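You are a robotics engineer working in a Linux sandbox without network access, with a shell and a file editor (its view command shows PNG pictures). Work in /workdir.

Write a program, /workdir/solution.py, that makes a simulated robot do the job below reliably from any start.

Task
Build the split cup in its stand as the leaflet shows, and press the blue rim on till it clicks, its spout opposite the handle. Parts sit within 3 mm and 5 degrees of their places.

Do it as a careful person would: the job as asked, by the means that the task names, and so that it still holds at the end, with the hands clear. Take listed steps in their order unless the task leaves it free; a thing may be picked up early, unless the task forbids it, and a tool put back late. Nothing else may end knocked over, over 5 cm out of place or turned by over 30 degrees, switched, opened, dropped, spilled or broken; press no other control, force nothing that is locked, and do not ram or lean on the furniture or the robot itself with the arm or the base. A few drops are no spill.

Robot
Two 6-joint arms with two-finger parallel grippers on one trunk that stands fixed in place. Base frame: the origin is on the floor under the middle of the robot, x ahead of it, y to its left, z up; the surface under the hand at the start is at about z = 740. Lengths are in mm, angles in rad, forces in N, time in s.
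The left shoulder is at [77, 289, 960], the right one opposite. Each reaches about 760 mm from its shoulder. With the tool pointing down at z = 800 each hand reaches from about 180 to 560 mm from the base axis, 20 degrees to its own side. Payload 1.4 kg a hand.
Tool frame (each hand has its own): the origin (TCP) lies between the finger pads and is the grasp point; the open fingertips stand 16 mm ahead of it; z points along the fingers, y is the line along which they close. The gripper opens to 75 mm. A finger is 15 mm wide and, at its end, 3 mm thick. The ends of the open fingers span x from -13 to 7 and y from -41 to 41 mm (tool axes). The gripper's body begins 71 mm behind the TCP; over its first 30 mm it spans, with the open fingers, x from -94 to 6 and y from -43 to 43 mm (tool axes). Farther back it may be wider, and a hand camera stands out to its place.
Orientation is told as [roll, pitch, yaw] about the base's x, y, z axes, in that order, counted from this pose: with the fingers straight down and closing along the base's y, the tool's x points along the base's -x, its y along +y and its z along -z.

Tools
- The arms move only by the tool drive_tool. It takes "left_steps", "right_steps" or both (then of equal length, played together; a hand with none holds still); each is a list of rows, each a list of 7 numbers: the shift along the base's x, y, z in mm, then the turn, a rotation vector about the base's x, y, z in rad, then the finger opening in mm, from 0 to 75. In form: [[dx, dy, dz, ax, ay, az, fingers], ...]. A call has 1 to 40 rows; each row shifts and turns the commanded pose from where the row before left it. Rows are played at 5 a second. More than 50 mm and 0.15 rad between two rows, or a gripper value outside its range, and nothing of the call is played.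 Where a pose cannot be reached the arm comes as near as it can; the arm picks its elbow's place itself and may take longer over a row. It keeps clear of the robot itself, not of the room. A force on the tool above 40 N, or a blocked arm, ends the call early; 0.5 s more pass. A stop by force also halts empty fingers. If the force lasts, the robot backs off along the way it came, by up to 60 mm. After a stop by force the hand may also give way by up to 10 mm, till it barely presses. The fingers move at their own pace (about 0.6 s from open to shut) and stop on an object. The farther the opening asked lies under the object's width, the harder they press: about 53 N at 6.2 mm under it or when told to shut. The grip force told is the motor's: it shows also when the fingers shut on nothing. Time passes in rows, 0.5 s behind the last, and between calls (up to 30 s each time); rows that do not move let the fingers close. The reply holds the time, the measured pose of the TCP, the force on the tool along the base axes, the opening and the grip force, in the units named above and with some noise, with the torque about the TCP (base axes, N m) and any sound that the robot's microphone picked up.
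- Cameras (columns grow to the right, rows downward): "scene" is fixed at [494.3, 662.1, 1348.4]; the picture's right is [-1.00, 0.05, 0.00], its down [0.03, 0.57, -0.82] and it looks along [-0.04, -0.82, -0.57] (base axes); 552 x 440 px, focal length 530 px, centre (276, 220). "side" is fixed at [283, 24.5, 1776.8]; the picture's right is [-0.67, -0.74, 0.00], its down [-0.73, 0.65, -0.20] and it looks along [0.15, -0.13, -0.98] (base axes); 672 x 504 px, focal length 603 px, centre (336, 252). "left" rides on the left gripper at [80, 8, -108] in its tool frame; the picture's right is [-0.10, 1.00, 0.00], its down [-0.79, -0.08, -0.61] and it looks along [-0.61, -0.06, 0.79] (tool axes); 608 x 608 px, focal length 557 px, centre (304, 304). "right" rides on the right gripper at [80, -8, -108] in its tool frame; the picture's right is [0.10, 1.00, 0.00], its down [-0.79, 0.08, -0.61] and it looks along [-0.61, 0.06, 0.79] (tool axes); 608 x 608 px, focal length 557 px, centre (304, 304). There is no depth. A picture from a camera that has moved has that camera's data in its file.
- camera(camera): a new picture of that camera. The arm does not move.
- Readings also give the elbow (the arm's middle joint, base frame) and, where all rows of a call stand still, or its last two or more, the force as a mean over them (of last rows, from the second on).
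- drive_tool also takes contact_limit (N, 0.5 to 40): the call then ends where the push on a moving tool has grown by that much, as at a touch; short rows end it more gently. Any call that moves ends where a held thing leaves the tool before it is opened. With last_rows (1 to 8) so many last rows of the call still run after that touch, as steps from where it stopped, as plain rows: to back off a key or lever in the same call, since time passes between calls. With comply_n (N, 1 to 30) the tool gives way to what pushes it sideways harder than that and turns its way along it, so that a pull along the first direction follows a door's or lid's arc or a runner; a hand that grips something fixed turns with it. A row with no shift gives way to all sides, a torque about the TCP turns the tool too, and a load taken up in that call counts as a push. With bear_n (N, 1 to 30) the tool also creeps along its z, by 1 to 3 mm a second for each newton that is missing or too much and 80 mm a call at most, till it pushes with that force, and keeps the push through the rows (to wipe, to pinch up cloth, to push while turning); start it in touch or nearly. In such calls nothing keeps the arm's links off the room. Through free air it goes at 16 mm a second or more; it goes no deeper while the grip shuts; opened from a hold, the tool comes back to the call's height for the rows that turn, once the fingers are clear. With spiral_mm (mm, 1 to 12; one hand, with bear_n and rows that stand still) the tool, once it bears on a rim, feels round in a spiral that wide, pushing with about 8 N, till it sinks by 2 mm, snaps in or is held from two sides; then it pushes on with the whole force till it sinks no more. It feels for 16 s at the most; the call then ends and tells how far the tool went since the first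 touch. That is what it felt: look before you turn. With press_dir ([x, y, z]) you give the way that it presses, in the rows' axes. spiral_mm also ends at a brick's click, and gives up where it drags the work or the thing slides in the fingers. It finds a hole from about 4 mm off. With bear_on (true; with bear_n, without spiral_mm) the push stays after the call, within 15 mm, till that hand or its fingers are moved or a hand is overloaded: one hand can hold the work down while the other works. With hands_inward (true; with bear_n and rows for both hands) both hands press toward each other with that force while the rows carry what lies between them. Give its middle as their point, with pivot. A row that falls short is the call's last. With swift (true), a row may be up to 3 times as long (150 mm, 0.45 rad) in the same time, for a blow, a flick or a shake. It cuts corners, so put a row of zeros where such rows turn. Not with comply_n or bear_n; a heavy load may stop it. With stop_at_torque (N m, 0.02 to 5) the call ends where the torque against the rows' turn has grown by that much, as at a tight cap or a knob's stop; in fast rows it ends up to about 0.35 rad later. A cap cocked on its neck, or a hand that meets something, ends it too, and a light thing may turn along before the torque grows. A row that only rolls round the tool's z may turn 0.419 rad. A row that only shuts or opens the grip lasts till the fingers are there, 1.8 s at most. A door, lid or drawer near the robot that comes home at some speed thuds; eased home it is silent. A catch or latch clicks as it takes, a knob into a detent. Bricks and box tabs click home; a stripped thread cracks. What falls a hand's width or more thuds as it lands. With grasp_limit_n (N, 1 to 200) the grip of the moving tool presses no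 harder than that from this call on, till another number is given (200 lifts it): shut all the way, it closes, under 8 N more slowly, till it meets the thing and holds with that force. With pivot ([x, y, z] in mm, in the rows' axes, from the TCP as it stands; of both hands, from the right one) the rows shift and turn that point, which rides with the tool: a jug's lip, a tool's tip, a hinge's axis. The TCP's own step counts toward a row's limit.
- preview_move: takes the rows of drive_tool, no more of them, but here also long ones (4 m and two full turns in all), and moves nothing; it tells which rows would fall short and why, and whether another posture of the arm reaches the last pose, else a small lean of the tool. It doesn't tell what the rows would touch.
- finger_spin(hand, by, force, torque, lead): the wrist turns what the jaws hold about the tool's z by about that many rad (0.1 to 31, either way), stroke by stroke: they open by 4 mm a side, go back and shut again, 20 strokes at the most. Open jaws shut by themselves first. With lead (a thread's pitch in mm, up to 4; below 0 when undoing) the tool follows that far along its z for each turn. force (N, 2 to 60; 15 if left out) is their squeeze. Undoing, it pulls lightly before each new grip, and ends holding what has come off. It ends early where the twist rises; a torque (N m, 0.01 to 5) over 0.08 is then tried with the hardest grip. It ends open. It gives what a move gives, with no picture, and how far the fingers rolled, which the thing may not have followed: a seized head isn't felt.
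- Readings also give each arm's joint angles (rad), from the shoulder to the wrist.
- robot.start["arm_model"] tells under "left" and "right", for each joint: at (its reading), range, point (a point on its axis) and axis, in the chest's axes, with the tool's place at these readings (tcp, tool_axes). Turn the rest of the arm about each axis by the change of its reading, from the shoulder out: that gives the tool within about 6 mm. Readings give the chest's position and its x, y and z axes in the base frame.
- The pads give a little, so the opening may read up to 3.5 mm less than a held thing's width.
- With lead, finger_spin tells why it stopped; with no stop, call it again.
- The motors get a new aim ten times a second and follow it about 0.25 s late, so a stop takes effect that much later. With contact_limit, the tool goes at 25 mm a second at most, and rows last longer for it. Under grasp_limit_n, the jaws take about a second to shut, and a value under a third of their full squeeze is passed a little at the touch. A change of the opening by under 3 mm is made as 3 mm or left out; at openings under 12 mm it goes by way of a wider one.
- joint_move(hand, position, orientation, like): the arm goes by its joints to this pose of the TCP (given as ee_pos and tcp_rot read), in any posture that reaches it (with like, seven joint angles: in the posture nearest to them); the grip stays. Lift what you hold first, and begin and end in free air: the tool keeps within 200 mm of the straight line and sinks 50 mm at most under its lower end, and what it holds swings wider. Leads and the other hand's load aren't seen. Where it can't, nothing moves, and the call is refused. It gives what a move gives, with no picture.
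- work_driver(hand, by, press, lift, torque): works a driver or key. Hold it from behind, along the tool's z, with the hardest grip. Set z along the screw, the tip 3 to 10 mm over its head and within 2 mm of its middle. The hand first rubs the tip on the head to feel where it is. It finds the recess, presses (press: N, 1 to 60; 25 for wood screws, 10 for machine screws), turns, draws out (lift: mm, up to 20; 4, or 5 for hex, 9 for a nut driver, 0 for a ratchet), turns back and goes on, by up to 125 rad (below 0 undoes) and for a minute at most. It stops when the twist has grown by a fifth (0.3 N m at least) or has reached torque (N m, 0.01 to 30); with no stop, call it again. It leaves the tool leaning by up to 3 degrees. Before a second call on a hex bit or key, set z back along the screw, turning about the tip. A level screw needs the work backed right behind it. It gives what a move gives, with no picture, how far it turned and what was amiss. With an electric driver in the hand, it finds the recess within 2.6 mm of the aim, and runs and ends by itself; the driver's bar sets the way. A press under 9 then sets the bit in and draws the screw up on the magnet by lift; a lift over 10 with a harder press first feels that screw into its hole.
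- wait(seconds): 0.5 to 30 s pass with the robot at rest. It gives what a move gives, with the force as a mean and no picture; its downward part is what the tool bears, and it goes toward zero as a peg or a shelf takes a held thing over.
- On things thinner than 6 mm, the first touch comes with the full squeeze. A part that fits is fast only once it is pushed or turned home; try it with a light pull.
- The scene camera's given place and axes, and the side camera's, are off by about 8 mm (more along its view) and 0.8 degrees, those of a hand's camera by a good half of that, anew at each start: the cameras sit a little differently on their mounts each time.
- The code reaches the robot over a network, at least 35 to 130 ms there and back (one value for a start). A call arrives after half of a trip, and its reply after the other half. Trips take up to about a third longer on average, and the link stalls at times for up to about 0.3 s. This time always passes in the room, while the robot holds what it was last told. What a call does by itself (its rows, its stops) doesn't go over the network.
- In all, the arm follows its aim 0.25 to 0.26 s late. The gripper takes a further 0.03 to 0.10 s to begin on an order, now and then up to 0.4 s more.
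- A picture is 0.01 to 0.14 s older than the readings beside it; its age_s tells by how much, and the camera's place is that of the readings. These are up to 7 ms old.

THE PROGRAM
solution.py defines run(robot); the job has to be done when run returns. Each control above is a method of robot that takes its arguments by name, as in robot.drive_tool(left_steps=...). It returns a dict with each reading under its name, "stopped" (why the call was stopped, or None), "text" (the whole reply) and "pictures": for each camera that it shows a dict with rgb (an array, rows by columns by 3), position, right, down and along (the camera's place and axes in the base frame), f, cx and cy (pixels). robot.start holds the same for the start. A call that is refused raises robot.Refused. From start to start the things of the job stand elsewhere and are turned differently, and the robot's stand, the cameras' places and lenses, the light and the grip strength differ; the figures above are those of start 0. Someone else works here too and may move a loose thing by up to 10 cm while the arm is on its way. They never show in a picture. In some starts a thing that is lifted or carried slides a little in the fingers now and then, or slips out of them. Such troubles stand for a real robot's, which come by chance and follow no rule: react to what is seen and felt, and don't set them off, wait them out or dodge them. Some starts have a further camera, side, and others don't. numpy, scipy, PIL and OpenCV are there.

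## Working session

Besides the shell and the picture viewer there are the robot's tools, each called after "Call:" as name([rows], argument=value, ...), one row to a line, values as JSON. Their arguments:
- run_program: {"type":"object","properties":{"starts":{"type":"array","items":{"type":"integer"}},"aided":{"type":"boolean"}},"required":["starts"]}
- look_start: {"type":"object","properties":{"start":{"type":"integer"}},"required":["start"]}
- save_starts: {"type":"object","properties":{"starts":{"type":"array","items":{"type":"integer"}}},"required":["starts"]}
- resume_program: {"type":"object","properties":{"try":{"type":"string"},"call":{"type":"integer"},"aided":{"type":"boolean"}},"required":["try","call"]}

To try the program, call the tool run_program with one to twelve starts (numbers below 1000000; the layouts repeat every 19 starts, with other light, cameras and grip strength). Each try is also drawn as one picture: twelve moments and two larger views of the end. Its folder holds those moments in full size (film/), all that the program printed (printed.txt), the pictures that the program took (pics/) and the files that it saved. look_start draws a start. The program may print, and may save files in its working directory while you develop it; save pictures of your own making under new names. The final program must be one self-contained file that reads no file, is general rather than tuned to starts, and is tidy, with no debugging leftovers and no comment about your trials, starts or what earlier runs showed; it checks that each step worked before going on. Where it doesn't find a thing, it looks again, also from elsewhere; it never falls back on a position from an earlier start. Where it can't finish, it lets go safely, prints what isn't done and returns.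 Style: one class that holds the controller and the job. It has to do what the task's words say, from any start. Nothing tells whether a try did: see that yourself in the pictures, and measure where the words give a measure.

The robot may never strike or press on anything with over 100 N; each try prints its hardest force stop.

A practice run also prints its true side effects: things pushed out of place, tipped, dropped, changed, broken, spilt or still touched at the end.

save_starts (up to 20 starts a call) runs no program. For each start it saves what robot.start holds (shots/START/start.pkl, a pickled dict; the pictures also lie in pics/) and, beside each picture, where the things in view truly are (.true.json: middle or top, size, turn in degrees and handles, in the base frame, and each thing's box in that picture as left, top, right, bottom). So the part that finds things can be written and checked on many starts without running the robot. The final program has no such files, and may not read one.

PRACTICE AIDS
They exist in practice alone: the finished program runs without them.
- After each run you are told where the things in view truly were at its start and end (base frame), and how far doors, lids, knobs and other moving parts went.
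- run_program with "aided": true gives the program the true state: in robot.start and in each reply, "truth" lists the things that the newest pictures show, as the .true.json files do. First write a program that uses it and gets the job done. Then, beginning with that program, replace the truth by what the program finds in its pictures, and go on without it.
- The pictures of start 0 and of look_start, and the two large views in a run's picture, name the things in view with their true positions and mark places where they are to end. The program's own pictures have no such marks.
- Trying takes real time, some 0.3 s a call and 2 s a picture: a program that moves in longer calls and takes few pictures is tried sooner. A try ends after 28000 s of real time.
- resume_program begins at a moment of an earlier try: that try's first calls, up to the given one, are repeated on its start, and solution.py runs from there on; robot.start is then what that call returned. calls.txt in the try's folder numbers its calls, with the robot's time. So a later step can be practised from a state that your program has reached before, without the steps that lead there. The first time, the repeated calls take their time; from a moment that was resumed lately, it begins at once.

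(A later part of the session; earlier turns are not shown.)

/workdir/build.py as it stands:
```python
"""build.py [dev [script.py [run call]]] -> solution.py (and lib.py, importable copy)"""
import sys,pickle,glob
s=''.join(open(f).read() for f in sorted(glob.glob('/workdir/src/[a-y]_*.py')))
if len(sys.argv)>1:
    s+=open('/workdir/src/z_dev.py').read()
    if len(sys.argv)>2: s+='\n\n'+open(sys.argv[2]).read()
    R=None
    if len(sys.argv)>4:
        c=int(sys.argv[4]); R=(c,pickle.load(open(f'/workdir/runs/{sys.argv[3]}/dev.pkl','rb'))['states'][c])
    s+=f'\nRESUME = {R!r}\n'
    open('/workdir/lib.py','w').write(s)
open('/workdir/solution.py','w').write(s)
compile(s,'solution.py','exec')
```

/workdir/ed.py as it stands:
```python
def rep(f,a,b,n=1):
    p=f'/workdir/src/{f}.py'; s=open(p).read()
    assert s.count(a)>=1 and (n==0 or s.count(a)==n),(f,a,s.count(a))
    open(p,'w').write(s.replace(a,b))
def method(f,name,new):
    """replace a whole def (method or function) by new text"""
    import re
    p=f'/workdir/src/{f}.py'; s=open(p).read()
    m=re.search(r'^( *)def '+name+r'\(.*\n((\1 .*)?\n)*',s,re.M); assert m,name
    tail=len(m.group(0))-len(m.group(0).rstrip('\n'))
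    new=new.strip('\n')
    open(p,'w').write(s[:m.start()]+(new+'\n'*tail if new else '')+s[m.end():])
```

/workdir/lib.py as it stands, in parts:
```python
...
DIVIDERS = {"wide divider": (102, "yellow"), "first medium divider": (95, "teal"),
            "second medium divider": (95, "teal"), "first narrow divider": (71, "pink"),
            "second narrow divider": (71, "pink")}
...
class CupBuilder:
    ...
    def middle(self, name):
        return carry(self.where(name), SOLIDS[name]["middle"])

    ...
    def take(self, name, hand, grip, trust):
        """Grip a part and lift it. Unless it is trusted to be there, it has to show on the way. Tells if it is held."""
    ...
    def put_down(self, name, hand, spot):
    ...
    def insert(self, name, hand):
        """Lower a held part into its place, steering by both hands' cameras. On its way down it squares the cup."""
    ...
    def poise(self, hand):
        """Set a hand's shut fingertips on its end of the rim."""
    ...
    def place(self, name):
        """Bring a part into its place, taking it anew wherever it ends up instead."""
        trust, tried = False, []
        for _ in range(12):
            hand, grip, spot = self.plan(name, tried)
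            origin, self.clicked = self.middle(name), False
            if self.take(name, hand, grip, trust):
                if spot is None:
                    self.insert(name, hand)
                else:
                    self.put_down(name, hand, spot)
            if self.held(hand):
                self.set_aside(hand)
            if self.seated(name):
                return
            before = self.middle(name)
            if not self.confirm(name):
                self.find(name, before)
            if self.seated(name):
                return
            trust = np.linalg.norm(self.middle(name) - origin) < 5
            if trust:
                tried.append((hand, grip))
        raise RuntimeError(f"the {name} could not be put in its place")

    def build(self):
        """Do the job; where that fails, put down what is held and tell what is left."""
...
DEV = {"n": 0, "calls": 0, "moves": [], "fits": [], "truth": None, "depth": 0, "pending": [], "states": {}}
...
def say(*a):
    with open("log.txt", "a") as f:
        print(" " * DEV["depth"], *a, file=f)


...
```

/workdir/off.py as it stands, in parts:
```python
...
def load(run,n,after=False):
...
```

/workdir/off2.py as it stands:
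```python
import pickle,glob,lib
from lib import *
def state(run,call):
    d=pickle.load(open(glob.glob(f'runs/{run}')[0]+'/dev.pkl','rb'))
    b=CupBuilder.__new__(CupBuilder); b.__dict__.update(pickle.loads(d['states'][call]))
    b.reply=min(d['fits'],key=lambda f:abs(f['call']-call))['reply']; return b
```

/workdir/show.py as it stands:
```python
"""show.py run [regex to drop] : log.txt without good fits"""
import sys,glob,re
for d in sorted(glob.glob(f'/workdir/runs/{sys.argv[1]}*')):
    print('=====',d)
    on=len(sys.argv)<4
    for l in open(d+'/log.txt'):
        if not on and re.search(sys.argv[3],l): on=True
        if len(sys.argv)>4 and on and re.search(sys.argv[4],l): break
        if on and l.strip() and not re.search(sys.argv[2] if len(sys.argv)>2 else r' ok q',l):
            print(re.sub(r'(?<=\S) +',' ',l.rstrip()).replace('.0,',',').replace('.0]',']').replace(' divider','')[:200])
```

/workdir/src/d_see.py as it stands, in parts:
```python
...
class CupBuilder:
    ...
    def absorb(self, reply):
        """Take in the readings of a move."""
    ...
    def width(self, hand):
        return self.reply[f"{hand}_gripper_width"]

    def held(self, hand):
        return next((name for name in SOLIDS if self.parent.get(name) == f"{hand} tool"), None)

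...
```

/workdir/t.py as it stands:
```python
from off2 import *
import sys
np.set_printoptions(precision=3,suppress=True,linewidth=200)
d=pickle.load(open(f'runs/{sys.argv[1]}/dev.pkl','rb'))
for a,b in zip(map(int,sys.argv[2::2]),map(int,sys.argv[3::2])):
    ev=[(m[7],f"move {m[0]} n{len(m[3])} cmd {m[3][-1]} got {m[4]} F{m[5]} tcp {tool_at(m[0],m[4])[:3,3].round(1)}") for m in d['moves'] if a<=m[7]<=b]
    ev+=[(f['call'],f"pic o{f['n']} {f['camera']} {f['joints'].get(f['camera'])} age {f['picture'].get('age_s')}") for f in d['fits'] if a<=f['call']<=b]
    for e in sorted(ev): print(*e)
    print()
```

```bash
cd /workdir && cat > tr.sh <<'EOF'
#!/bin/bash
# only the troubles of a run
python show.py $1 ' ok q|reach c|confirm (c|True)|straight|set_fing|let_go|holds True|> take|> insert|place |insert None|take True|put_down|inspect True|survey|< plan|bear|poise.*True|< press_rim|snap|o[0-9] .*BAD' | sed 's/=====.*runs.//; s/^ *//' | cut -c1-${2:-150}
EOF
chmod +x tr.sh && ./tr.sh 023
```

```text
023_start101
< relax RELAX left c246
< relax RELAX left c248
< relax RELAX left c250
< relax RELAX left c252
< relax RELAX left c254
< relax RELAX left c256
< relax RELAX left c258
> press_rim c385 t533 rim
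023_start102
> press_rim c349 t499 rim
023_start103
> press_rim c362 t529 rim
023_start104
< watch FAILED ('left', array([518.7, -30.4, 848.7]), array([-0.5, 0.7, 0.7]), 240)
> press_rim c321 t468 rim
023_start105
!! 31 stopped in row 4 (left hand): the held thing left the tool; the commanded pose is now the measured one []
< relax RELAX left c32
< holds False w0.0 off None
< take False [553.3 198.5 823.6] true [553, 198, 791] -21.0 0 err [ 0.3 0.5 32.6]
< inspect False off [-0.6 0.6 0.5 8.3 18.3 41.8] true [505, 35, 823] -89.0 0 err [-0.8 7.3 -0.5]
< relax RELAX right c247
> press_rim c374 t542 rim
023_start106
o117 left handle BAD q0.00 e-44 s0 [ 0. 0.1 -0. 0. -0. 0.2]
o118 left handle BAD q0.00 e-48 s0 [-0. -0.1 -0. -0.1 0.1 -0.1]
o119 left handle BAD q0.03 e-45 s5 [-3.5 -5.3 -0.5 -3. 4.4 -9.6]
< take False [389.3 242. 741.5] true [319, 255, 748] -1.0 90 err [ 70.3 -13. -6.5]
> press_rim c476 t659 rim
023_start107
> press_rim c381 t571 rim
023_start32
!! 353 stopped in row 4 (right hand): the held thing left the tool; the commanded pose is now the measured one []
< relax RELAX right c354
< holds False w0.0 off None
< take False [ 319.1 -326.7 783.2] true [328, -324, 756] 84.0 0 err [-8.9 -2.7 27.2]
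> press_rim c418 t590 rim
```

```bash
cd /workdir && python t.py 023_start101 242 260 | cut -c1-170; grep -B12 -A3 "take False" runs/023_start106/log.txt | sed 's/  */ /g' | cut -c1-150; grep -B3 -A2 "RELAX right c247" runs/023_start105/log.txt | cut -c1-150;  python t.py 023_start105 244 249 | cut -c1-170
```

```text
242 move left n4 cmd [-0.218  0.703  2.075  0.183  0.513  1.816] got [-0.228  0.662  2.064  0.19   0.536  1.808] F[-0.2, -1.5, 7.3] tcp [467.2 330.7 780.5]
243 move left n2 cmd [-0.22   0.713  2.073  0.183  0.486  1.815] got [-0.228  0.666  2.064  0.183  0.538  1.808] F[-5.5, 0.9, 11.1] tcp [467.8 330.8 779.6]
244 pic o93 left [-0.233  0.668  2.064  0.188  0.54   1.797] age 0.054
245 move left n3 cmd [-0.225  0.729  2.023  0.207  0.486  1.819] got [-0.232  0.685  2.034  0.19   0.543  1.808] F[-5.7, 2.0, 8.3] tcp [474.6 328.2 779. ]
247 move left n2 cmd [-0.229  0.73   2.033  0.217  0.486  1.808] got [-0.232  0.685  2.033  0.19   0.545  1.808] F[-3.0, 1.2, 7.0] tcp [475.  328.4 779.4]
249 move left n2 cmd [-0.229  0.73   2.033  0.217  0.486  1.808] got [-0.23   0.685  2.033  0.19   0.545  1.808] F[-2.7, 0.2, 6.2] tcp [474.9 329.2 779.4]
251 move left n2 cmd [-0.227  0.728  2.032  0.218  0.481  1.808] got [-0.23   0.688  2.022  0.208  0.545  1.806] F[-6.4, 1.9, 9.7] tcp [475.2 329.1 779.6]
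253 move left n2 cmd [-0.229  0.732  2.021  0.235  0.481  1.79 ] got [-0.23   0.688  2.022  0.208  0.545  1.796] F[-2.9, 0.9, 7.5] tcp [474.8 329.3 779.6]
255 move left n2 cmd [-0.232  0.732  2.021  0.239  0.482  1.809] got [-0.23   0.688  2.02   0.208  0.544  1.796] F[-3.2, 1.6, 7.7] tcp [475.5 329.  779.9]
257 move left n2 cmd [-0.232  0.732  2.021  0.239  0.482  1.808] got [-0.23   0.69   2.017  0.216  0.542  1.798] F[-4.6, 1.4, 8.0] tcp [474.9 328.9 779.1]
259 move left n3 cmd [-0.229  0.691  2.016  0.216  0.541  1.798] got [-0.23   0.689  2.015  0.215  0.549  1.794] F[-0.8, 0.5, 0.6] tcp [475.8 329.6 780.8]
260 move left n4 cmd [-0.229  0.575  1.993  0.318  0.541  1.798] got [-0.228  0.601  2.008  0.305  0.545  1.798] F[0.2, -1.0, -3.9] tcp [476.2 329.8 810.4]

 < confirm True [389.3 242. 741.5] true [384.0, 253.0, 748.0] -2.0 90 err [ 5.3 -11. -6.5]
 < plan left grip18 dir [ 1. 31. -95.] spot None
 > take c343 t478 handle
 o117 left handle BAD q0.00 e-44 s0 [ 0. 0.1 -0. 0. -0. 0.2]
 < reach c346 [0. 0.4 0. 0.1 0.1 0. ]
 o118 left handle BAD q0.00 e-48 s0 [-0. -0.1 -0. -0.1 0.1 -0.1]
 < reach c351 [-1. 1.8 1.9 -0.1 -0.1 -0. ]
 o119 left handle BAD q0.03 e-45 s5 [-3.5 -5.3 -0.5 -3. 4.4 -9.6]
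 < reach c352 [-0.9 1. 1.8 -0.2 -0.2 -0.1]
 < bear 1 [[-0.5, -0.1, 2.8]]
 < set_fingers left 0 -> 0.0 41.6
 < set_fingers left 28.3 -> 28.1 0.2
 < take False [389.3 242. 741.5] true [319.0, 255.0, 748.0] -1.0 90 err [ 70.3 -13. -6.5]
 > confirm c356 t498 handle
 o120 left stand ok q0.72 e18 s1 [-3. 1.1 -1.3 -0.9 4.4 3.6]
 o120 left board ok q0.83 e24 s0 [ 0.1 0. -0.1 2.9 -0.1 -1.2]
   < holds True w1.4 off [273.3 -35.3 104.2  20.6  21.2  -9.5] true [470.0, -217.0, 927.0] -89.0 2 err [ 5.5  4.9 -1.2]
  < take True [ 475.5 -212.1  925.8] true [470.0, -217.0, 927.0] -89.0 2 err [ 5.5  4.9 -1.2]
  > insert c244 t365 second narrow divider
   < relax RELAX right c247
   o90 left stand ok q0.68 e95 s1 [ 1.2 -0.8  0.3 -1.  -7.1  0.3]
   o90 left cup ok q0.71 e104 s0 [-0.5 -0.1 -0.  -1.2  0.8  1.6]
244 pic o89 right [ 0.246 -0.017  2.109  0.17  -0.156  0.118] age 0.079
245 move left n17 cmd [ 0.412 -0.21   1.885  1.137 -0.03   0.165] got [ 0.407 -0.194  1.872  1.124 -0.048  0.161] F[5.2, 0.7, 3.1] tcp [ 297.5  401.5 1011.3]
246 move right n18 cmd [ 0.812  0.757  1.028  0.697 -0.584  0.559] got [ 0.808  0.725  1.052  0.675 -0.573  0.518] F[-7.2, -9.5, -3.0] tcp [499.9  55.8 967.8]
248 move left n16 cmd [ 0.043  0.657  1.401  1.102 -0.943  0.509] got [ 0.05   0.633  1.423  1.094 -0.926  0.499] F[-7.4, -1.6, 0.7] tcp [446.1 198.7 921.2]
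249 pic o90 left [ 0.05   0.634  1.423  1.094 -0.926  0.5  ] age 0.083
```

```bash
cd /workdir && cat > e6.py <<'EOF'
from ed import *
rep('g_do','''            if self.take(name, hand, grip, trust):
                if spot is None:
                    self.insert(name, hand)
                else:
                    self.put_down(name, hand, spot)
''','''            taken = self.take(name, hand, grip, trust)
            if taken and spot is None:
                self.insert(name, hand)
                tried.append((hand, grip))
            elif taken:
                self.put_down(name, hand, spot)
''')
rep('g_do','trust = np.linalg.norm(self.middle(name) - origin) < 5','trust = not taken and np.linalg.norm(self.middle(name) - origin) < 5')
EOF
python e6.py && python t.py 023_start105 30 31 | cut -c1-200; python t.py 023_start32 352 353 | cut -c1-200; grep -n -E "^ *(30|31|32)\b" runs/023_start105/calls.txt | cut -c1-600; grep -B12 "take False" runs/018_start14/log.txt | cut -c1-140 | tail -8;  grep -B12 "take False" runs/017_start3/log.txt | cut -c1-140 | tail -8
```

```text
30 move left n3 cmd [-0.24   0.736  1.468  0.879  0.429 -1.368] got [-0.248  0.713  1.458  0.892  0.419 -1.358] F[-0.6, 0.3, 4.9] tcp [492.1 219.7 827.4]

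352 move right n3 cmd [ 0.026  0.553  2.099  0.501 -0.39   1.487] got [ 0.026  0.542  2.095  0.496 -0.397  1.48 ] F[1.9, -0.3, 1.7] tcp [ 385.8 -315.4  756.4]

30:30 87.1 s drive_tool
31:31 89.0 s drive_tool
32:32 90.1 s joint_move
   !! 45 None ["left joints allow a turn about the tool's z of: [0.349, -0.175]"]
   < reach c45 [-1.5  1.3 -1.7 -0.3 -0.3  0.4]
   !! 46 None ["left joints allow a turn about the tool's z of: [0.349, -0.175]"]
   < set_fingers left 0 -> 0.0 43.7
   !! 47 None ["left joints allow a turn about the tool's z of: [0.349, -0.175]"]
   < set_fingers left 18 -> 18.1 0.0
   !! 48 None ["left joints allow a turn about the tool's z of: [0.349, 0.0]"]
  < take False [598.5 111.6 789.3] true [582.0, 119.0, 791.0] -179.0 0 err [16.5 -7.4 -1.7]
  < confirm True [285.1 102.6 782.8] true [284.0, 104.0, 782.0] 1.0 0 err [ 1.1 -1.4  0.8]
  < plan right grip6 dir [ -1.  34. -94.] spot None
  > take c44 t117 cup
   !! 45 None ["left joints allow a turn about the tool's z of: [2.094, -2.269]"]
   !! 46 None ["right joints allow a turn about the tool's z of: [2.793, -1.396]"]
   o19 right cup BAD q0.15 e-87 s16 [ -3.4  10.8  -0.   -4.6 -13.2 -12. ]
   !! 48 None ["right joints allow a turn about the tool's z of: [2.793, -1.396]"]
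  < take False [285.1 102.6 782.8] true [277.0, 174.0, 782.0] 1.0 0 err [  8.1 -71.4   0.8]
```

```bash
cd /workdir && cat > s_drop.py <<'EOF'
def script(b):
    rng = np.random.default_rng(int(abs(sum(b.reply["left_ee_pos"]) * 10 + b.robot.start["pictures"]["scene"]["rgb"].sum())))
    plan = {str(n): int(rng.choice([1, 1, 1, 2, 3])) for n in rng.choice(list(DIVIDERS), 2, replace=False)}
    print(plan)
    count = {}
    old = b.play

    def play(commands):
        r = old(commands)
        for hand in commands:
            name = b.held(hand)
            if name in plan:
                count[name] = count.get(name, 0) + 1
                if count[name] == plan[name]:
                    w = b.width(hand)
                    b.absorb(b.robot.drive_tool(**{f"{hand}_steps": [[0] * 6 + [w + 8]] * 4 + [[0] * 7] * 4}))
                    b.robot.camera(camera="scene")
                    say("DROPPED", name, plan[name], [(t["name"], t["centre"], t["yaw"], t["tilt"]) for t in DEV["truth"] if t["tilt"] > 4 and "divider" in t["name"]])
                    return False
        return r
    b.play = play
    b.state = lambda: pickle.dumps({k: v for k, v in b.__dict__.items() if k not in ("robot", "reply", "play", "state")})
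    b.build()
EOF
python build.py dev s_drop.py
```

```text
(no output)
```

Call:
run_program(starts=[108,109,110,111,112,113,114,115], aided=true)

```text
start 108: the program ran to its end; ended at 668 s after 477 calls; force stops 0; side effects: none; picture: runs/024_start108/film.png
truly, at the start (base frame, mm): split cup middle [643.0, 100.0, 791.0], turned -11.0 degrees; wide divider middle [520.0, -355.0, 801.0], turned -90.0 degrees; medium divider middle [520.0, -235.0, 801.0], turned -90.0 degrees; medium divider middle [520.0, -395.0, 801.0], turned -90.0 degrees; narrow divider middle [520.0, -316.0, 801.0], turned -90.0 degrees; narrow divider middle [520.0, -276.0, 801.0], turned -90.0 degrees; cup handle middle [565.0, 318.0, 757.0], turned -79.0 degrees; spout rim middle [680.0, -291.0, 765.0], turned 0.0 degrees; cup stand middle [555.0, -85.0, 763.0], turned -90.0 degrees; split cup board middle [605.0, -85.0, 777.0], turned -90.0 degrees
truly, at the end (base frame, mm): split cup middle [547.0, -84.0, 809.0], turned -90.0 degrees; wide divider middle [555.0, -84.0, 823.0], turned -90.0 degrees; medium divider middle [554.0, -106.0, 823.0], turned -90.0 degrees; medium divider middle [554.0, -62.0, 823.0], turned -90.0 degrees; narrow divider middle [555.0, -40.0, 823.0], turned -90.0 degrees; narrow divider middle [554.0, -128.0, 823.0], turned -90.0 degrees; cup handle middle [470.0, -84.0, 812.0], turned -90.0 degrees; spout rim middle [568.0, -85.0, 860.0], turned -90.0 degrees
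{'first narrow divider': 1, 'wide divider': 1}
done ['cup', 'wide divider', 'first medium divider', 'second medium divider', 'first narrow divider', 'second narrow divider', 'handle', 'rim'] calls 477 pics 160 cpu 85 t 668.2

start 109: the program ran to its end; ended at 677 s after 461 calls; force stops 0; side effects: none; picture: runs/024_start109/film.png
truly, at the start (base frame, mm): split cup middle [608.0, 110.0, 791.0], turned -176.0 degrees; wide divider middle [470.0, -355.0, 801.0], turned -90.0 degrees; medium divider middle [470.0, -235.0, 801.0], turned -90.0 degrees; medium divider middle [470.0, -395.0, 801.0], turned -90.0 degrees; narrow divider middle [470.0, -317.0, 801.0], turned -90.0 degrees; narrow divider middle [470.0, -277.0, 801.0], turned -90.0 degrees; cup handle middle [497.0, 297.0, 757.0], turned 104.0 degrees; spout rim middle [630.0, -291.0, 765.0], turned 0.0 degrees; cup stand middle [505.0, -85.0, 763.0], turned -90.0 degrees; split cup board middle [555.0, -85.0, 777.0], turned -90.0 degrees
truly, at the end (base frame, mm): split cup middle [497.0, -86.0, 809.0], turned -89.0 degrees; wide divider middle [504.0, -85.0, 823.0], turned -89.0 degrees; medium divider middle [505.0, -107.0, 823.0], turned -89.0 degrees; medium divider middle [503.0, -64.0, 823.0], turned -89.0 degrees; narrow divider middle [504.0, -41.0, 823.0], turned -89.0 degrees; narrow divider middle [504.0, -130.0, 823.0], turned -89.0 degrees; cup handle middle [420.0, -87.0, 812.0], turned -89.0 degrees; spout rim middle [518.0, -85.0, 860.0], turned -89.0 degrees
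{'first narrow divider': 1, 'second medium divider': 3}
done ['cup', 'wide divider', 'first medium divider', 'second medium divider', 'first narrow divider', 'second narrow divider', 'handle', 'rim'] calls 461 pics 153 cpu 87 t 676.9

start 110: the program ran to its end; ended at 304 s after 164 calls; force stops 0; side effects: none; picture: runs/024_start110/film.png
truly, at the start (base frame, mm): split cup middle [557.0, 129.0, 791.0], turned 10.0 degrees; wide divider middle [470.0, -355.0, 801.0], turned -90.0 degrees; medium divider middle [470.0, -235.0, 801.0], turned -90.0 degrees; medium divider middle [470.0, -395.0, 801.0], turned -90.0 degrees; narrow divider middle [470.0, -317.0, 801.0], turned -90.0 degrees; narrow divider middle [470.0, -277.0, 801.0], turned -90.0 degrees; cup handle middle [427.0, 219.0, 757.0], turned -126.0 degrees; spout rim middle [630.0, -291.0, 765.0], turned 0.0 degrees; cup stand middle [505.0, -85.0, 763.0], turned -90.0 degrees; split cup board middle [555.0, -85.0, 777.0], turned -90.0 degrees
truly, at the end (base frame, mm): split cup middle [498.0, -86.0, 809.0], turned -90.0 degrees; medium divider middle [470.0, -235.0, 801.0], turned -90.0 degrees; medium divider middle [509.0, -93.0, 869.0], turned -90.0 degrees; narrow divider middle [470.0, -317.0, 801.0], turned -90.0 degrees; narrow divider middle [470.0, -277.0, 801.0], turned -90.0 degrees; cup handle middle [427.0, 219.0, 757.0], turned -126.0 degrees; spout rim middle [630.0, -291.0, 765.0], turned 0.0 degrees; cup stand middle [505.0, -85.0, 763.0], turned -90.0 degrees
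{'second narrow divider': 1, 'first medium divider': 3}
Stopped: the first medium divider was not found. Not in place: first medium divider, second medium divider, first narrow divider, second narrow divider, handle, rim.
done ['cup', 'wide divider'] calls 164 pics 72 cpu 62 t 304.4

start 111: the program ran to its end; ended at 364 s after 208 calls; force stops 0; side effects: none; picture: runs/024_start111/film.png
truly, at the start (base frame, mm): split cup middle [577.0, 96.0, 791.0], turned 97.0 degrees; wide divider middle [470.0, -355.0, 801.0], turned -90.0 degrees; medium divider middle [470.0, -235.0, 801.0], turned -90.0 degrees; medium divider middle [470.0, -395.0, 801.0], turned -90.0 degrees; narrow divider middle [470.0, -317.0, 801.0], turned -90.0 degrees; narrow divider middle [470.0, -277.0, 801.0], turned -90.0 degrees; cup handle middle [434.0, 180.0, 757.0], turned -51.0 degrees; spout rim middle [630.0, -291.0, 765.0], turned 0.0 degrees; cup stand middle [505.0, -85.0, 763.0], turned -90.0 degrees; split cup board middle [555.0, -85.0, 777.0], turned -90.0 degrees
truly, at the end (base frame, mm): split cup middle [497.0, -86.0, 809.0], turned -90.0 degrees; wide divider middle [503.0, -86.0, 823.0], turned -90.0 degrees; medium divider middle [505.0, -64.0, 823.0], turned -90.0 degrees; medium divider middle [505.0, -108.0, 823.0], turned -90.0 degrees; narrow divider middle [470.0, -316.0, 801.0], turned -90.0 degrees; narrow divider middle [516.0, -122.0, 875.0], turned -90.0 degrees; cup handle middle [434.0, 180.0, 757.0], turned -50.0 degrees; spout rim middle [630.0, -291.0, 765.0], turned 0.0 degrees; cup stand middle [505.0, -85.0, 763.0], turned -90.0 degrees
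{'first narrow divider': 3, 'second medium divider': 1}
Stopped: the first narrow divider cannot be taken as it lies. Not in place: first narrow divider, second narrow divider, handle, rim.
done ['cup', 'wide divider', 'first medium divider', 'second medium divider'] calls 208 pics 78 cpu 59 t 363.7

start 112: the program ran to its end; ended at 620 s after 451 calls; force stops 0; side effects: none; picture: runs/024_start112/film.png
truly, at the start (base frame, mm): split cup middle [623.0, 134.0, 791.0], turned -170.0 degrees; wide divider middle [520.0, -355.0, 801.0], turned -90.0 degrees; medium divider middle [520.0, -235.0, 801.0], turned -90.0 degrees; medium divider middle [520.0, -395.0, 801.0], turned -90.0 degrees; narrow divider middle [520.0, -316.0, 801.0], turned -90.0 degrees; narrow divider middle [520.0, -276.0, 801.0], turned -90.0 degrees; cup handle middle [489.0, 255.0, 757.0], turned -62.0 degrees; spout rim middle [680.0, -271.0, 765.0], turned -100.0 degrees; cup stand middle [555.0, -85.0, 763.0], turned -90.0 degrees
truly, at the end (base frame, mm): split cup middle [548.0, -86.0, 809.0], turned -89.0 degrees; wide divider middle [556.0, -85.0, 823.0], turned -89.0 degrees; medium divider middle [557.0, -107.0, 823.0], turned -89.0 degrees; medium divider middle [555.0, -63.0, 823.0], turned -89.0 degrees; narrow divider middle [557.0, -130.0, 823.0], turned -89.0 degrees; narrow divider middle [555.0, -42.0, 823.0], turned -89.0 degrees; cup handle middle [472.0, -88.0, 812.0], turned -89.0 degrees; spout rim middle [569.0, -85.0, 860.0], turned -86.0 degrees
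{'first medium divider': 1, 'wide divider': 1}
done ['cup', 'wide divider', 'first medium divider', 'second medium divider', 'first narrow divider', 'second narrow divider', 'handle', 'rim'] calls 451 pics 152 cpu 79 t 619.8

start 113: the program ran to its end; ended at 414 s after 256 calls; force stops 0; side effects: none; picture: runs/024_start113/film.png
truly, at the start (base frame, mm): split cup middle [578.0, 154.0, 791.0], turned -100.0 degrees; wide divider middle [470.0, -305.0, 801.0], turned -90.0 degrees; medium divider middle [470.0, -185.0, 801.0], turned -90.0 degrees; medium divider middle [470.0, -345.0, 801.0], turned -90.0 degrees; narrow divider middle [470.0, -266.0, 801.0], turned -90.0 degrees; narrow divider middle [470.0, -226.0, 801.0], turned -90.0 degrees; cup handle middle [432.0, 271.0, 757.0], turned -53.0 degrees; spout rim middle [630.0, -241.0, 765.0], turned 0.0 degrees; cup stand middle [505.0, -35.0, 763.0], turned -90.0 degrees; split cup board middle [555.0, -35.0, 777.0], turned -90.0 degrees
truly, at the end (base frame, mm): split cup middle [498.0, -34.0, 809.0], turned -90.0 degrees; wide divider middle [504.0, -34.0, 823.0], turned -90.0 degrees; medium divider middle [505.0, -56.0, 823.0], turned -90.0 degrees; medium divider middle [506.0, -12.0, 823.0], turned -90.0 degrees; narrow divider middle [500.0, 6.0, 823.0], turned -74.0 degrees; narrow divider middle [505.0, -78.0, 823.0], turned -90.0 degrees; cup handle middle [432.0, 271.0, 757.0], turned -52.0 degrees; spout rim middle [630.0, -241.0, 765.0], turned 0.0 degrees
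{'second medium divider': 1, 'second narrow divider': 3}
Stopped: the second narrow divider was not found. Not in place: second narrow divider, handle, rim.
done ['cup', 'wide divider', 'first medium divider', 'second medium divider', 'first narrow divider'] calls 256 pics 104 cpu 68 t 413.9

start 114: the program ran to its end; ended at 558 s after 376 calls; force stops 0; side effects: none; picture: runs/024_start114/film.png
truly, at the start (base frame, mm): split cup middle [525.0, 148.0, 791.0], turned 0.0 degrees; wide divider middle [470.0, -305.0, 801.0], turned -90.0 degrees; medium divider middle [470.0, -185.0, 801.0], turned -90.0 degrees; medium divider middle [470.0, -345.0, 801.0], turned -90.0 degrees; narrow divider middle [470.0, -266.0, 801.0], turned -90.0 degrees; narrow divider middle [470.0, -226.0, 801.0], turned -90.0 degrees; cup handle middle [554.0, 231.0, 772.0], turned -113.0 degrees; spout rim middle [630.0, -241.0, 765.0], turned 0.0 degrees; cup stand middle [505.0, -35.0, 763.0], turned -90.0 degrees; split cup board middle [555.0, -35.0, 777.0], turned -90.0 degrees
truly, at the end (base frame, mm): split cup middle [498.0, -34.0, 809.0], turned -90.0 degrees; wide divider middle [505.0, -34.0, 823.0], turned -90.0 degrees; medium divider middle [506.0, -55.0, 823.0], turned -90.0 degrees; medium divider middle [506.0, -12.0, 823.0], turned -90.0 degrees; narrow divider middle [506.0, 11.0, 823.0], turned -90.0 degrees; narrow divider middle [506.0, -77.0, 823.0], turned -90.0 degrees; cup handle middle [421.0, -34.0, 812.0], turned -90.0 degrees; spout rim middle [519.0, -33.0, 860.0], turned -88.0 degrees
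{'first narrow divider': 2, 'first medium divider': 1}
done ['cup', 'wide divider', 'first medium divider', 'second medium divider', 'first narrow divider', 'second narrow divider', 'handle', 'rim'] calls 376 pics 134 cpu 72 t 557.6

start 115: the program ran to its end; ended at 603 s after 444 calls; force stops 0; side effects: none; picture: runs/024_start115/film.png
truly, at the start (base frame, mm): split cup middle [607.0, 126.0, 791.0], turned 3.0 degrees; wide divider middle [470.0, -355.0, 801.0], turned -90.0 degrees; medium divider middle [470.0, -235.0, 801.0], turned -90.0 degrees; medium divider middle [470.0, -395.0, 801.0], turned -90.0 degrees; narrow divider middle [470.0, -317.0, 801.0], turned -90.0 degrees; narrow divider middle [470.0, -277.0, 801.0], turned -90.0 degrees; cup handle middle [417.0, 269.0, 757.0], turned -123.0 degrees; spout rim middle [630.0, -291.0, 765.0], turned 0.0 degrees; cup stand middle [505.0, -85.0, 763.0], turned -90.0 degrees; split cup board middle [555.0, -85.0, 777.0], turned -90.0 degrees
truly, at the end (base frame, mm): split cup middle [498.0, -86.0, 809.0], turned -90.0 degrees; wide divider middle [506.0, -87.0, 823.0], turned -90.0 degrees; medium divider middle [506.0, -108.0, 823.0], turned -89.0 degrees; medium divider middle [505.0, -64.0, 823.0], turned -90.0 degrees; narrow divider middle [506.0, -42.0, 823.0], turned -90.0 degrees; narrow divider middle [506.0, -130.0, 823.0], turned -90.0 degrees; cup handle middle [421.0, -87.0, 812.0], turned -90.0 degrees; spout rim middle [519.0, -86.0, 860.0], turned -88.0 degrees
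{'wide divider': 3, 'second narrow divider': 1}
done ['cup', 'wide divider', 'first medium divider', 'second medium divider', 'first narrow divider', 'second narrow divider', 'handle', 'rim'] calls 444 pics 163 cpu 76 t 602.7
```

```bash
cd /workdir && ./tr.sh 024 170 | grep -v -E "RELAX|holds False|press_rim|confirm False|BAD" ; ls runs/024_start110/film | tail -3
```

```text
024_start108
DROPPED wide 1 []
< take False [ 521.6 -355. 835.5] true [517, -352, 801] -90.0 3 err [ 4.6 -3. 34.5]
DROPPED first narrow 1 []
< take False [ 517.5 -273.4 832. ] true [519, -277, 801] -90.0 2 err [-1.5 3.6 31. ]
024_start109
< take False [596.6 115.7 790.7] true [651, 195, 791] -174.0 0 err [-54.4 -79.3 -0.3]
DROPPED second medium 3 [('medium', [513, -72, 878], -80, 22)]
< travel FAILED ('right', array([ 0.6, 0.5, 1.3, 0.8, -0.3, 0.5]))
DROPPED first narrow 1 []
< take False [ 463.6 -273. 829.8] true [468, -276, 802] -90.0 1 err [-4.4 3. 27.8]
024_start110
DROPPED first medium 3 [('medium', [509, -93, 869], -90, 54)]
< travel FAILED ('right', array([ 0.5, 0.5, 1.3, 0.9, -0.2, 0.4]))
> find c118 t207 first medium
024_start111
DROPPED second medium 1 []
< take False [ 464.7 -244.5 830. ] true [483, -235, 801] -90.0 0 err [-18.3 -9.5 29. ]
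DROPPED first narrow 3 [('narrow', [516, -122, 875], -90, 48)]
< travel FAILED ('right', array([ 0.4, 0.5, 1.3, 0.8, -0.2, 0.3]))
< take False [ 490.8 -131.4 873.6] true [516, -122, 875] -90.0 48 err [-25.2 -9.4 -1.4]
024_start112
DROPPED wide 1 []
< take False [ 523.9 -349.3 830.3] true [521, -353, 801] -90.0 2 err [ 2.9 3.7 29.3]
DROPPED first medium 1 []
< take False [ 521.1 -226.6 829.7] true [519, -233, 802] -90.0 2 err [ 2.1 6.4 27.7]
024_start113
DROPPED second medium 1 []
< take False [ 461.1 -348. 831.5] true [476, -347, 801] -90.0 3 err [-14.9 -1. 30.5]
DROPPED second narrow 3 []
< travel FAILED ('right', array([ 0.7, 0.6, 1.3, 0.6, -0.5, 0.5]))
> find c222 t342 second narrow
024_start114
DROPPED first medium 1 []
< take False [ 467.5 -187.6 828.5] true [471, -186, 802] -90.0 2 err [-3.5 -1.6 26.5]
!! 169 None ['heard: thud']
DROPPED first narrow 2 []
< take False [ 469.6 -229.5 922.9] true [473, -225, 801] -90.0 0 err [ -3.4 -4.5 121.9]
024_start115
DROPPED wide 3 [('wide', [505, -83, 900], -85, 5)]
< travel FAILED ('right', array([ 0.5, 0.5, 1.3, 0.8, -0.3, 0.4]))
< inspect False off [ 2.2 0.3 -0.1 0.4 -16.2 1.6] true [506, -87, 823] -90.0 0 err [-1.9 -4.6 -3.7]
DROPPED second narrow 1 []
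< take False [ 466.7 -319.8 827.6] true [474, -312, 801] -90.0 3 err [-7.3 -7.8 26.6]
09_237s.png
10_284s.png
11_304s.png
```

```bash
cd /workdir && cat > t7.py <<'EOF'
import pickle,glob,sys,re,numpy as np
np.set_printoptions(precision=1,suppress=True,linewidth=200)
A=[]
for run in sorted(sum((glob.glob(f'runs/{a}*') for a in sys.argv[1:]),[])):
    if not glob.glob(run+'/dev.pkl'): continue
    d=pickle.load(open(run+'/dev.pkl','rb')); log=open(run+'/log.txt').read()
    marks=[int(c) for c in re.findall(r'> (?:place|press_rim|press_home) c(\d+)',log)][1:9]+[10**6]
    if len(marks)<9: continue
    last={};rows=[];k=0
    def row():
        s=np.array(last['cup stand']['centre']); c=last['split cup']; h=np.array(last['cup handle']['centre'])-s+(84.5,0,0)
        return [*(np.array(c['centre'])-s+(7.5,0,0))[:2],c['yaw']+90,*(h[:2] if abs(h[1])<10 else (0,0))]
    for f in d['fits']:
        while f['call']>marks[k]: rows.append(row()); k+=1
        for t in f['reply'].get('truth') or []: last[t['name']]=t
    rows.append(row()); A.append(rows); rows=np.array(rows)
    print(run[5:],'cup y',rows[:,1],'yaw',rows[:,2],'handle y',rows[-3:,4])
print(np.mean(A,0).T); print(np.std(A,0).T)
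EOF
python t7.py 022 023 024 | sed 's/\. / /g; s/\.\]/]/g'; python t6.py 024_start112 | cut -c1-150
```

```text
022_start11 cup y [ 1 -1 -1 -1 -1 -1 -1 -1 -1] yaw [0 0 0 1 0 0 0 0 0] handle y [-2 -2 -2]
022_start18 cup y [1 1 1 1 1 1 0 0 0] yaw [0 0 0 0 0 0 1 1 1] handle y [-1 -1 -1]
022_start21 cup y [1 1 1 1 1 1 0 0 0] yaw [-1  0  0  0  0  0  1  1  1] handle y [-1 -2 -2]
022_start25 cup y [1 1 1 1 1 1 1 1 1] yaw [-1  0  0  0  0  0  0  1  0] handle y [0 0 0]
022_start27 cup y [0 0 0 0 0 0 0 0 0] yaw [0 0 1 1 0 0 0 0 0] handle y [1 1 1]
022_start31 cup y [ 0  0  0  0  0  0 -1 -1 -1] yaw [0 0 0 0 0 0 1 1 1] handle y [-2 -2 -2]
022_start32 cup y [ 0  0  0  0  0  0 -1 -1  0] yaw [0 0 0 0 0 0 1 1 1] handle y [-2 -2 -1]
022_start36 cup y [1 1 1 0 0 0 0 0 1] yaw [-1  1  1  0  0  0  0  0  1] handle y [-1 -1  0]
023_start101 cup y [0 1 1 1 0 1 1 1 1] yaw [-1  0  0  1  0  0  0  0  0] handle y [0 0 0]
023_start102 cup y [ 0  0  0 -1 -1 -1 -1 -1 -1] yaw [0 0 0 0 0 0 0 0 0] handle y [-2 -2 -2]
023_start103 cup y [0 0 0 0 0 0 0 0 0] yaw [0 0 0 0 0 0 0 0 0] handle y [0 0 0]
023_start104 cup y [ 1  1  0  0  0  0  0 -1 -1] yaw [0 0 0 0 0 0 0 0 0] handle y [0 0 0]
023_start105 cup y [ 0 -1 -1 -1 -1 -1 -1 -1 -1] yaw [0 0 1 1 1 1 1 1 1] handle y [-3 -3 -3]
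023_start106 cup y [ 1  1  0 -1 -1 -1 -1 -1 -1] yaw [0 1 0 1 0 0 0 1 1] handle y [-2 -2 -2]
023_start107 cup y [-1 -1 -1 -1 -1 -1 -1 -1 -1] yaw [0 0 0 0 0 0 0 0 0] handle y [-2 -2 -2]
023_start32 cup y [ 0  0  0 -1 -1 -1 -1 -1 -1] yaw [0 0 0 0 0 0 0 0 0] handle y [-2 -2 -2]
024_start108 cup y [0 1 1 1 1 1 1 1 1] yaw [0 0 0 0 0 0 0 0 0] handle y [0 1 1]
024_start109 cup y [ 1  1  0  0  1  1 -1 -1 -1] yaw [0 0 0 0 0 0 1 1 1] handle y [-2 -2 -2]
024_start112 cup y [ 0  0  0  0  0  0 -1 -1 -1] yaw [0 0 0 0 0 0 1 1 1] handle y [-3 -3 -3]
024_start114 cup y [1 1 1 1 1 1 1 1 1] yaw [0 0 0 0 0 0 0 0 0] handle y [1 1 1]
024_start115 cup y [-1 -1 -1 -1 -1 -1 -1 -1 -1] yaw [0 0 0 0 0 0 0 0 0] handle y [-2 -2 -2]
[[-0.3 -0.2 -0.3 -0.2 -0.1 -0.1 -0.2  0   0.2]
 [ 0.3  0.3  0.1 -0  -0   0  -0.3 -0.4 -0.3]
 [-0.2  0.1  0.1  0.2  0   0   0.3  0.4  0.4]
 [ 0   0   0   0   0   0   0.4  0.4  0.5]
 [ 0   0   0   0   0   0  -1.2 -1.2 -1.1]]
[[0.4 0.5 0.5 0.6 0.7 0.7 0.6 0.7 0.7]
 [0.6 0.8 0.7 0.8 0.8 0.8 0.8 0.8 0.8]
 [0.4 0.3 0.3 0.4 0.2 0.2 0.5 0.5 0.5]
 [0  0  0  0  0  0  0.6 0.6 0.6]
 [0  0  0  0  0  0  1.2 1.3 1.3]]
runs/024_start112
['[471.0, -88.0, 812.0] -89.0 2', '[569.0, -85.0, 861.0] -88.0 0', '[569.0, -85.0, 860.0] -86.0 0']
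  left 439 tip [-67.2   0.6  25.9] cmd [-64.9  -4.1  44.8] F [8.4, -2.7, -1.9] lag [ -6. -40.   3.  20.  -8.  13.]
  left 440 tip [-65.6   1.7  24.8] cmd [-64.7   0.6  32.6] F [11.3, -4.2, 1.4] lag [ -5. -27.  25. -14.  11. -12.]
  left 441 tip [-66.4   1.1  21. ] cmd [-83.5 -17.4 -25.2] F [0.5, 0.3, 7.2] lag [-0. 60. 22. 49. 29. 15.]
  left 442 tip [-66.7   1.4  17.9] cmd [-94.9 -30.3 -53.1] F [-0.7, 0.4, 14.2] lag [-0. 87. 52. 63. 44. 24.]
  left 443 tip [-65.9   1.5  20.9] cmd [-66.7   1.4  17.9] F [2.6, -1.5, 3.5] lag [0. 5. 0. 0. 3. 2.]
  left 446 tip [-65.8   1.6  87.5] cmd [-65.7   3.4 110. ] F [-0.6, 0.0, -4.5] lag [  0. -27. -27.  20.   5.   0.]
   axes x,y,z [[34.0, -89.0, -30.0], [-88.0, -18.0, -45.0], [34.0, 41.0, -84.0]] q [-0.5, 0.87, 1.09, 0.57, -0.09, -0.92]
  right 426 tip [67.3  0.3 25. ] cmd [64.6 -2.4 12.8] F [-2.4, -0.7, 1.6] lag [  2.  26.   1.  -6.  16. -18.]
  right 427 tip [67.6  1.8 22.6] cmd [67.9 -2.8  6.7] F [2.9, -0.6, 3.6] lag [  6.  22.  13.  -8. -14. -16.]
  right 441 tip [68.5  3.2 20.9] cmd [ 77.4 -17.7 -18.7] F [0.8, 0.8, 7.3] lag [  1.  54.  32.  28. -37. -14.]
  right 442 tip [69.2  3.2 18.5] cmd [ 84.  -30.1 -40.1] F [-4.0, -0.9, 11.0] lag [  1.  82.  44.  47. -61. -23.]
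  right 443 tip [67.6  3.  20.1] cmd [69.2  3.2 18.5] F [-3.9, -0.9, -0.4] lag [ 0.  2.  0.  0. -9. -2.]
  right 444 tip [67.6  5.3 86.5] cmd [ 68.5   5.9 101.6] F [4.1, 1.9, -2.3] lag [  1. -23. -15.  16.  -9.  -2.]
   axes x,y,z [[-41.0, -88.0, -23.0], [-86.0, 29.0, 42.0], [-30.0, 37.0, -88.0]] q [0.17, 0.79, 1.22, 0.7, 0.24, 0.59]
```

```bash
cd /workdir && for r in 022_start18 022_start21 022_start31 022_start32 024_start109 024_start112; do echo $r; python show.py $r ' ok q|reach c|set_fing|> let_go' '> insert.* handle' '< place' | tail -n +3 | sed 's/ err.*//; s/< holds True//' | cut -c1-110; done
```

```text
022_start18
    w12.9 off [-3.4 0.1 52.6 6.5 24.4 -4.3] true [421, -31, 864] -89.0 2
    w12.9 off [-1.4 -0.7 35.8 -2.7 10.6 1.5] true [420, -34, 847] -89.0 0
    w12.9 off [ 0.7 -1.6 38.3 -6.5 -3.5 -6.4] true [419, -36, 849] -90.0 1
    w12.9 off [-0.4 -0.3 36.7 4.6 6. -2.7] true [420, -35, 848] -89.0 0
   < straight c296 [-0.7 0.3 -0.7] F[1.2, 0.5, 3.9]
    w12.9 off [-0.2 0. 16.1 4.8 7.6 -4. ] true [420, -35, 827] -89.0 0
   < straight c299 [-1.5 1. -2.3] F[-0.4, 1.4, 4.5]
    w12.9 off [-0.1 0.1 1.6 4.4 -1.5 -7.2] true [421, -36, 813] -89.0 0
    w12.9 off [-0.1 -0. 1.6 4.6 -1.8 -7.6] true [421, -36, 813] -89.0 0
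    < straight c306 [-1.4 0.2 2.8] F[4.2, -3.3, -4.8]
  < insert None [408.7 -32.9 812.1] true [421, -36, 813] -89.0 2
  < inspect True off [ 0.1 0. 2. 27.1 -0.1 -19.4] true [421, -36, 813] -89.0 2
022_start21
    w13.0 off [ -3.2 -1.7 49.8 -0.4 20.5 -10.3] true [419, 18, 861] -90.0 2
    w13.0 off [ 0.2 -1.1 35.9 4.9 3.9 -7.3] true [420, 15, 848] -90.0 1
   < straight c254 [0.6 0.5 2.1] F[-0.3, 0, 4]
    w13.0 off [ -0.6 -0. 12.8 -4.6 -0.7 -28.3] true [420, 14, 825] -90.0 1
   < straight c257 [ 0.4 1.8 -2.3] F[1, 1.4, 5.2]
    w13.0 off [ -0.4 0.3 1.4 5.7 -15.9 -23.2] true [421, 14, 813] -90.0 0
    w13.0 off [ -0.9 0.2 1.2 6.6 -18.3 -24.6] true [421, 14, 813] -90.0 1
    < straight c265 [ 0.4 2.4 -0. ] F[4, -2.5, -4.1]
  < insert None [415.4 12.5 811.5] true [421, 14, 812] -89.0 2
  < inspect True off [ -0.2 -0.2 2. 32.5 6.9 -13.5] true [421, 14, 812] -89.0 2
022_start31
    w13.0 off [-4. -3.6 42.7 -6.2 24.2 -5.4] true [466, -83, 854] -90.0 1
    w13.0 off [ -0.5 -0.5 34.7 1.4 11.3 -13.2] true [469, -86, 846] -90.0 1
   < straight c318 [ -6. 3.8 -15.2] F[-1.9, 2.4, 6]
    w13.0 off [ 4.5 5.6 31.8 38.3 -23.8 -13.5] true [475, -91, 842] -90.0 3
   < straight c321 [-2.7 -0. -2.1] F[6.2, -2.4, -2.4]
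    w13.0 off [ -0.6 -0.7 35.5 0.8 -0.8 -30.5] true [469, -86, 846] -90.0 0
   < straight c326 [ -5. 4.4 -15.2] F[-0.4, 2.4, 5.1]
    w13.0 off [ 4.9 5.8 32. 40.4 -31.5 6.5] true [475, -92, 842] -89.0 3
   < straight c329 [-0.3 0.7 -2. ] F[-1.5, -0.2, -2.6]
    w13.0 off [-0.1 0.4 35.8 12.5 7.6 -3.7] true [470, -87, 847] -90.0 1
   < straight c333 [ 0.2 0.3 -3. ] F[1.3, -0.4, 2.7]
    w13.0 off [ -1.7 -0. 16.2 -0.5 -3. -36.1] true [470, -86, 828] -90.0 0
   < straight c336 [-0.5 1. -4.3] F[-0.9, 2.4, 4.6]
    w13.0 off [ -1.1 0.6 1.8 1.4 -2.4 -22.1] true [471, -87, 813] -89.0 0
    w13.0 off [ -1. 0.6 1.8 2.4 -3.4 -22.7] true [471, -87, 813] -89.0 0
    < straight c343 [-1. 1.5 -2.4] F[5.5, -3.4, -3.7]
  < insert None [471.7 -97.1 811. ] true [470, -87, 812] -89.0 2
  < inspect True off [ -1.5 0.2 0.7 26. -17.8 -32.2] true [470, -87, 812] -89.0 2
022_start32
    w13.1 off [ -1.4 -2.1 43.5 -0.5 9.8 -20.4] true [468, -85, 855] -91.0 1
    w13.1 off [-0.4 1.4 34.4 -9. 8.3 -7.4] true [472, -86, 846] -90.0 1
    w13.1 off [ -0.1 0.4 36.1 -12.7 3.5 -15.4] true [471, -87, 849] -90.0 1
   < straight c303 [ -4.3 4.2 -13.2] F[-1.1, 1.9, 6.6]
    w13.1 off [ 4.8 5.8 31.1 32.8 -29.6 -1.1] true [476, -91, 843] -90.0 3
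   < straight c306 [ 2.1 -0.9 1.7] F[3.4, -2.3, -4.1]
    w13.1 off [-0.2 0.3 32.1 5.7 -2.5 -5.6] true [471, -87, 844] -89.0 0
    w13.1 off [ 0.6 -0.3 34.4 -7.9 -5.7 -1.3] true [470, -87, 847] -89.0 1
   < straight c315 [ 0. -0.4 -0.3] F[-0.7, 2.3, 2.2]
    w13.1 off [ -0.7 0.3 16.1 3.5 3.9 -27.5] true [471, -87, 828] -89.0 0
   < straight c318 [ 0.7 1.2 -2.2] F[-0.9, 0.3, 4.7]
    w13.1 off [ 0.2 0.5 1.7 1.7 3.6 -21.2] true [471, -87, 813] -89.0 0
    w13.1 off [ -0.7 0.4 1.7 -0.8 1.1 -24.6] true [471, -87, 813] -89.0 0
    < straight c326 [-3. 0.7 -3.2] F[5.3, -3.7, -3.7]
  < insert None [466.6 -81.8 811.7] true [471, -87, 812] -89.0 2
  < inspect True off [ -2.1 0.2 -0.2 30.6 1.2 -26.3] true [471, -87, 812] -89.0 2
024_start109
    w13.0 off [ -4.4 -2.9 45.7 -2.3 11.3 -15.8] true [417, -81, 857] -90.0 1
    w13.0 off [ 0.9 -0.2 37.3 -1.4 5.9 -0.7] true [420, -86, 849] -90.0 0
   < straight c338 [ -0.7 1.8 -11.9] F[-3, 4, 7.3]
    w13.0 off [ 1.4 0.7 29.7 11.5 -44.6 -30.9] true [420, -87, 841] -91.0 3
   < straight c341 [ 1.8 -0.6 -0.3] F[-0.2, 0.4, -3.5]
    w13.0 off [-0.3 0.1 36.8 -2. -4.6 2.5] true [420, -86, 848] -89.0 1
   < straight c346 [-0.3 0.7 0.9] F[-3.9, 2.1, 2.3]
    w13.0 off [ 0.1 0.5 13.9 -4.3 3.1 -7.8] true [420, -87, 825] -89.0 1
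   < straight c349 [-0.4 1.1 -1.8] F[-0.1, 1.6, 5.4]
    w13.0 off [ -0.4 0.1 1.8 7.1 -12.9 -24.1] true [420, -87, 813] -89.0 1
    w13.0 off [ -0.3 0.2 1.8 5.8 -16.1 -24.9] true [420, -87, 813] -89.0 1
    < straight c357 [-0.2 -1.6 1.3] F[3.8, -3.7, -5.2]
  < insert None [410.7 -82.2 809.7] true [420, -87, 812] -89.0 2
  < inspect True off [ -1.3 -0. 0.5 29.3 15.2 -21.8] true [420, -87, 812] -89.0 2
024_start112
    w13.0 off [ -2.9 -2.9 42.5 -0.8 16.8 -31.4] true [468, -83, 854] -90.0 1
    w13.0 off [ 0.3 -0.9 34.9 -20.4 7.5 -13.2] true [470, -86, 847] -90.0 2
    w13.0 off [ 0.8 0.7 37.4 -8.6 7.7 -10. ] true [472, -86, 849] -90.0 1
   < straight c361 [ 0.4 -0.1 6.1] F[1.4, 1.1, 2.2]
    w13.0 off [ -0.6 0.4 9.4 -14.5 7.9 -12.8] true [471, -86, 821] -89.0 2
   < straight c364 [-1.1 1.1 -1.6] F[0, 2, 5.5]
    w13.0 off [ -0.2 0.4 1.7 4.9 -12.1 -21.8] true [471, -87, 813] -90.0 2
    w13.0 off [ -0.4 0.3 1.6 6.9 -14.2 -24.5] true [471, -87, 813] -90.0 1
    < straight c372 [-2.1 -1.8 1.4] F[6.2, -3.4, -5.6]
  < insert None [469.3 -78.2 808.3] true [471, -88, 812] -89.0 2
  < inspect True off [ 0.2 0. 1.3 33.9 4. -19.3] true [471, -88, 812] -89.0 2
```

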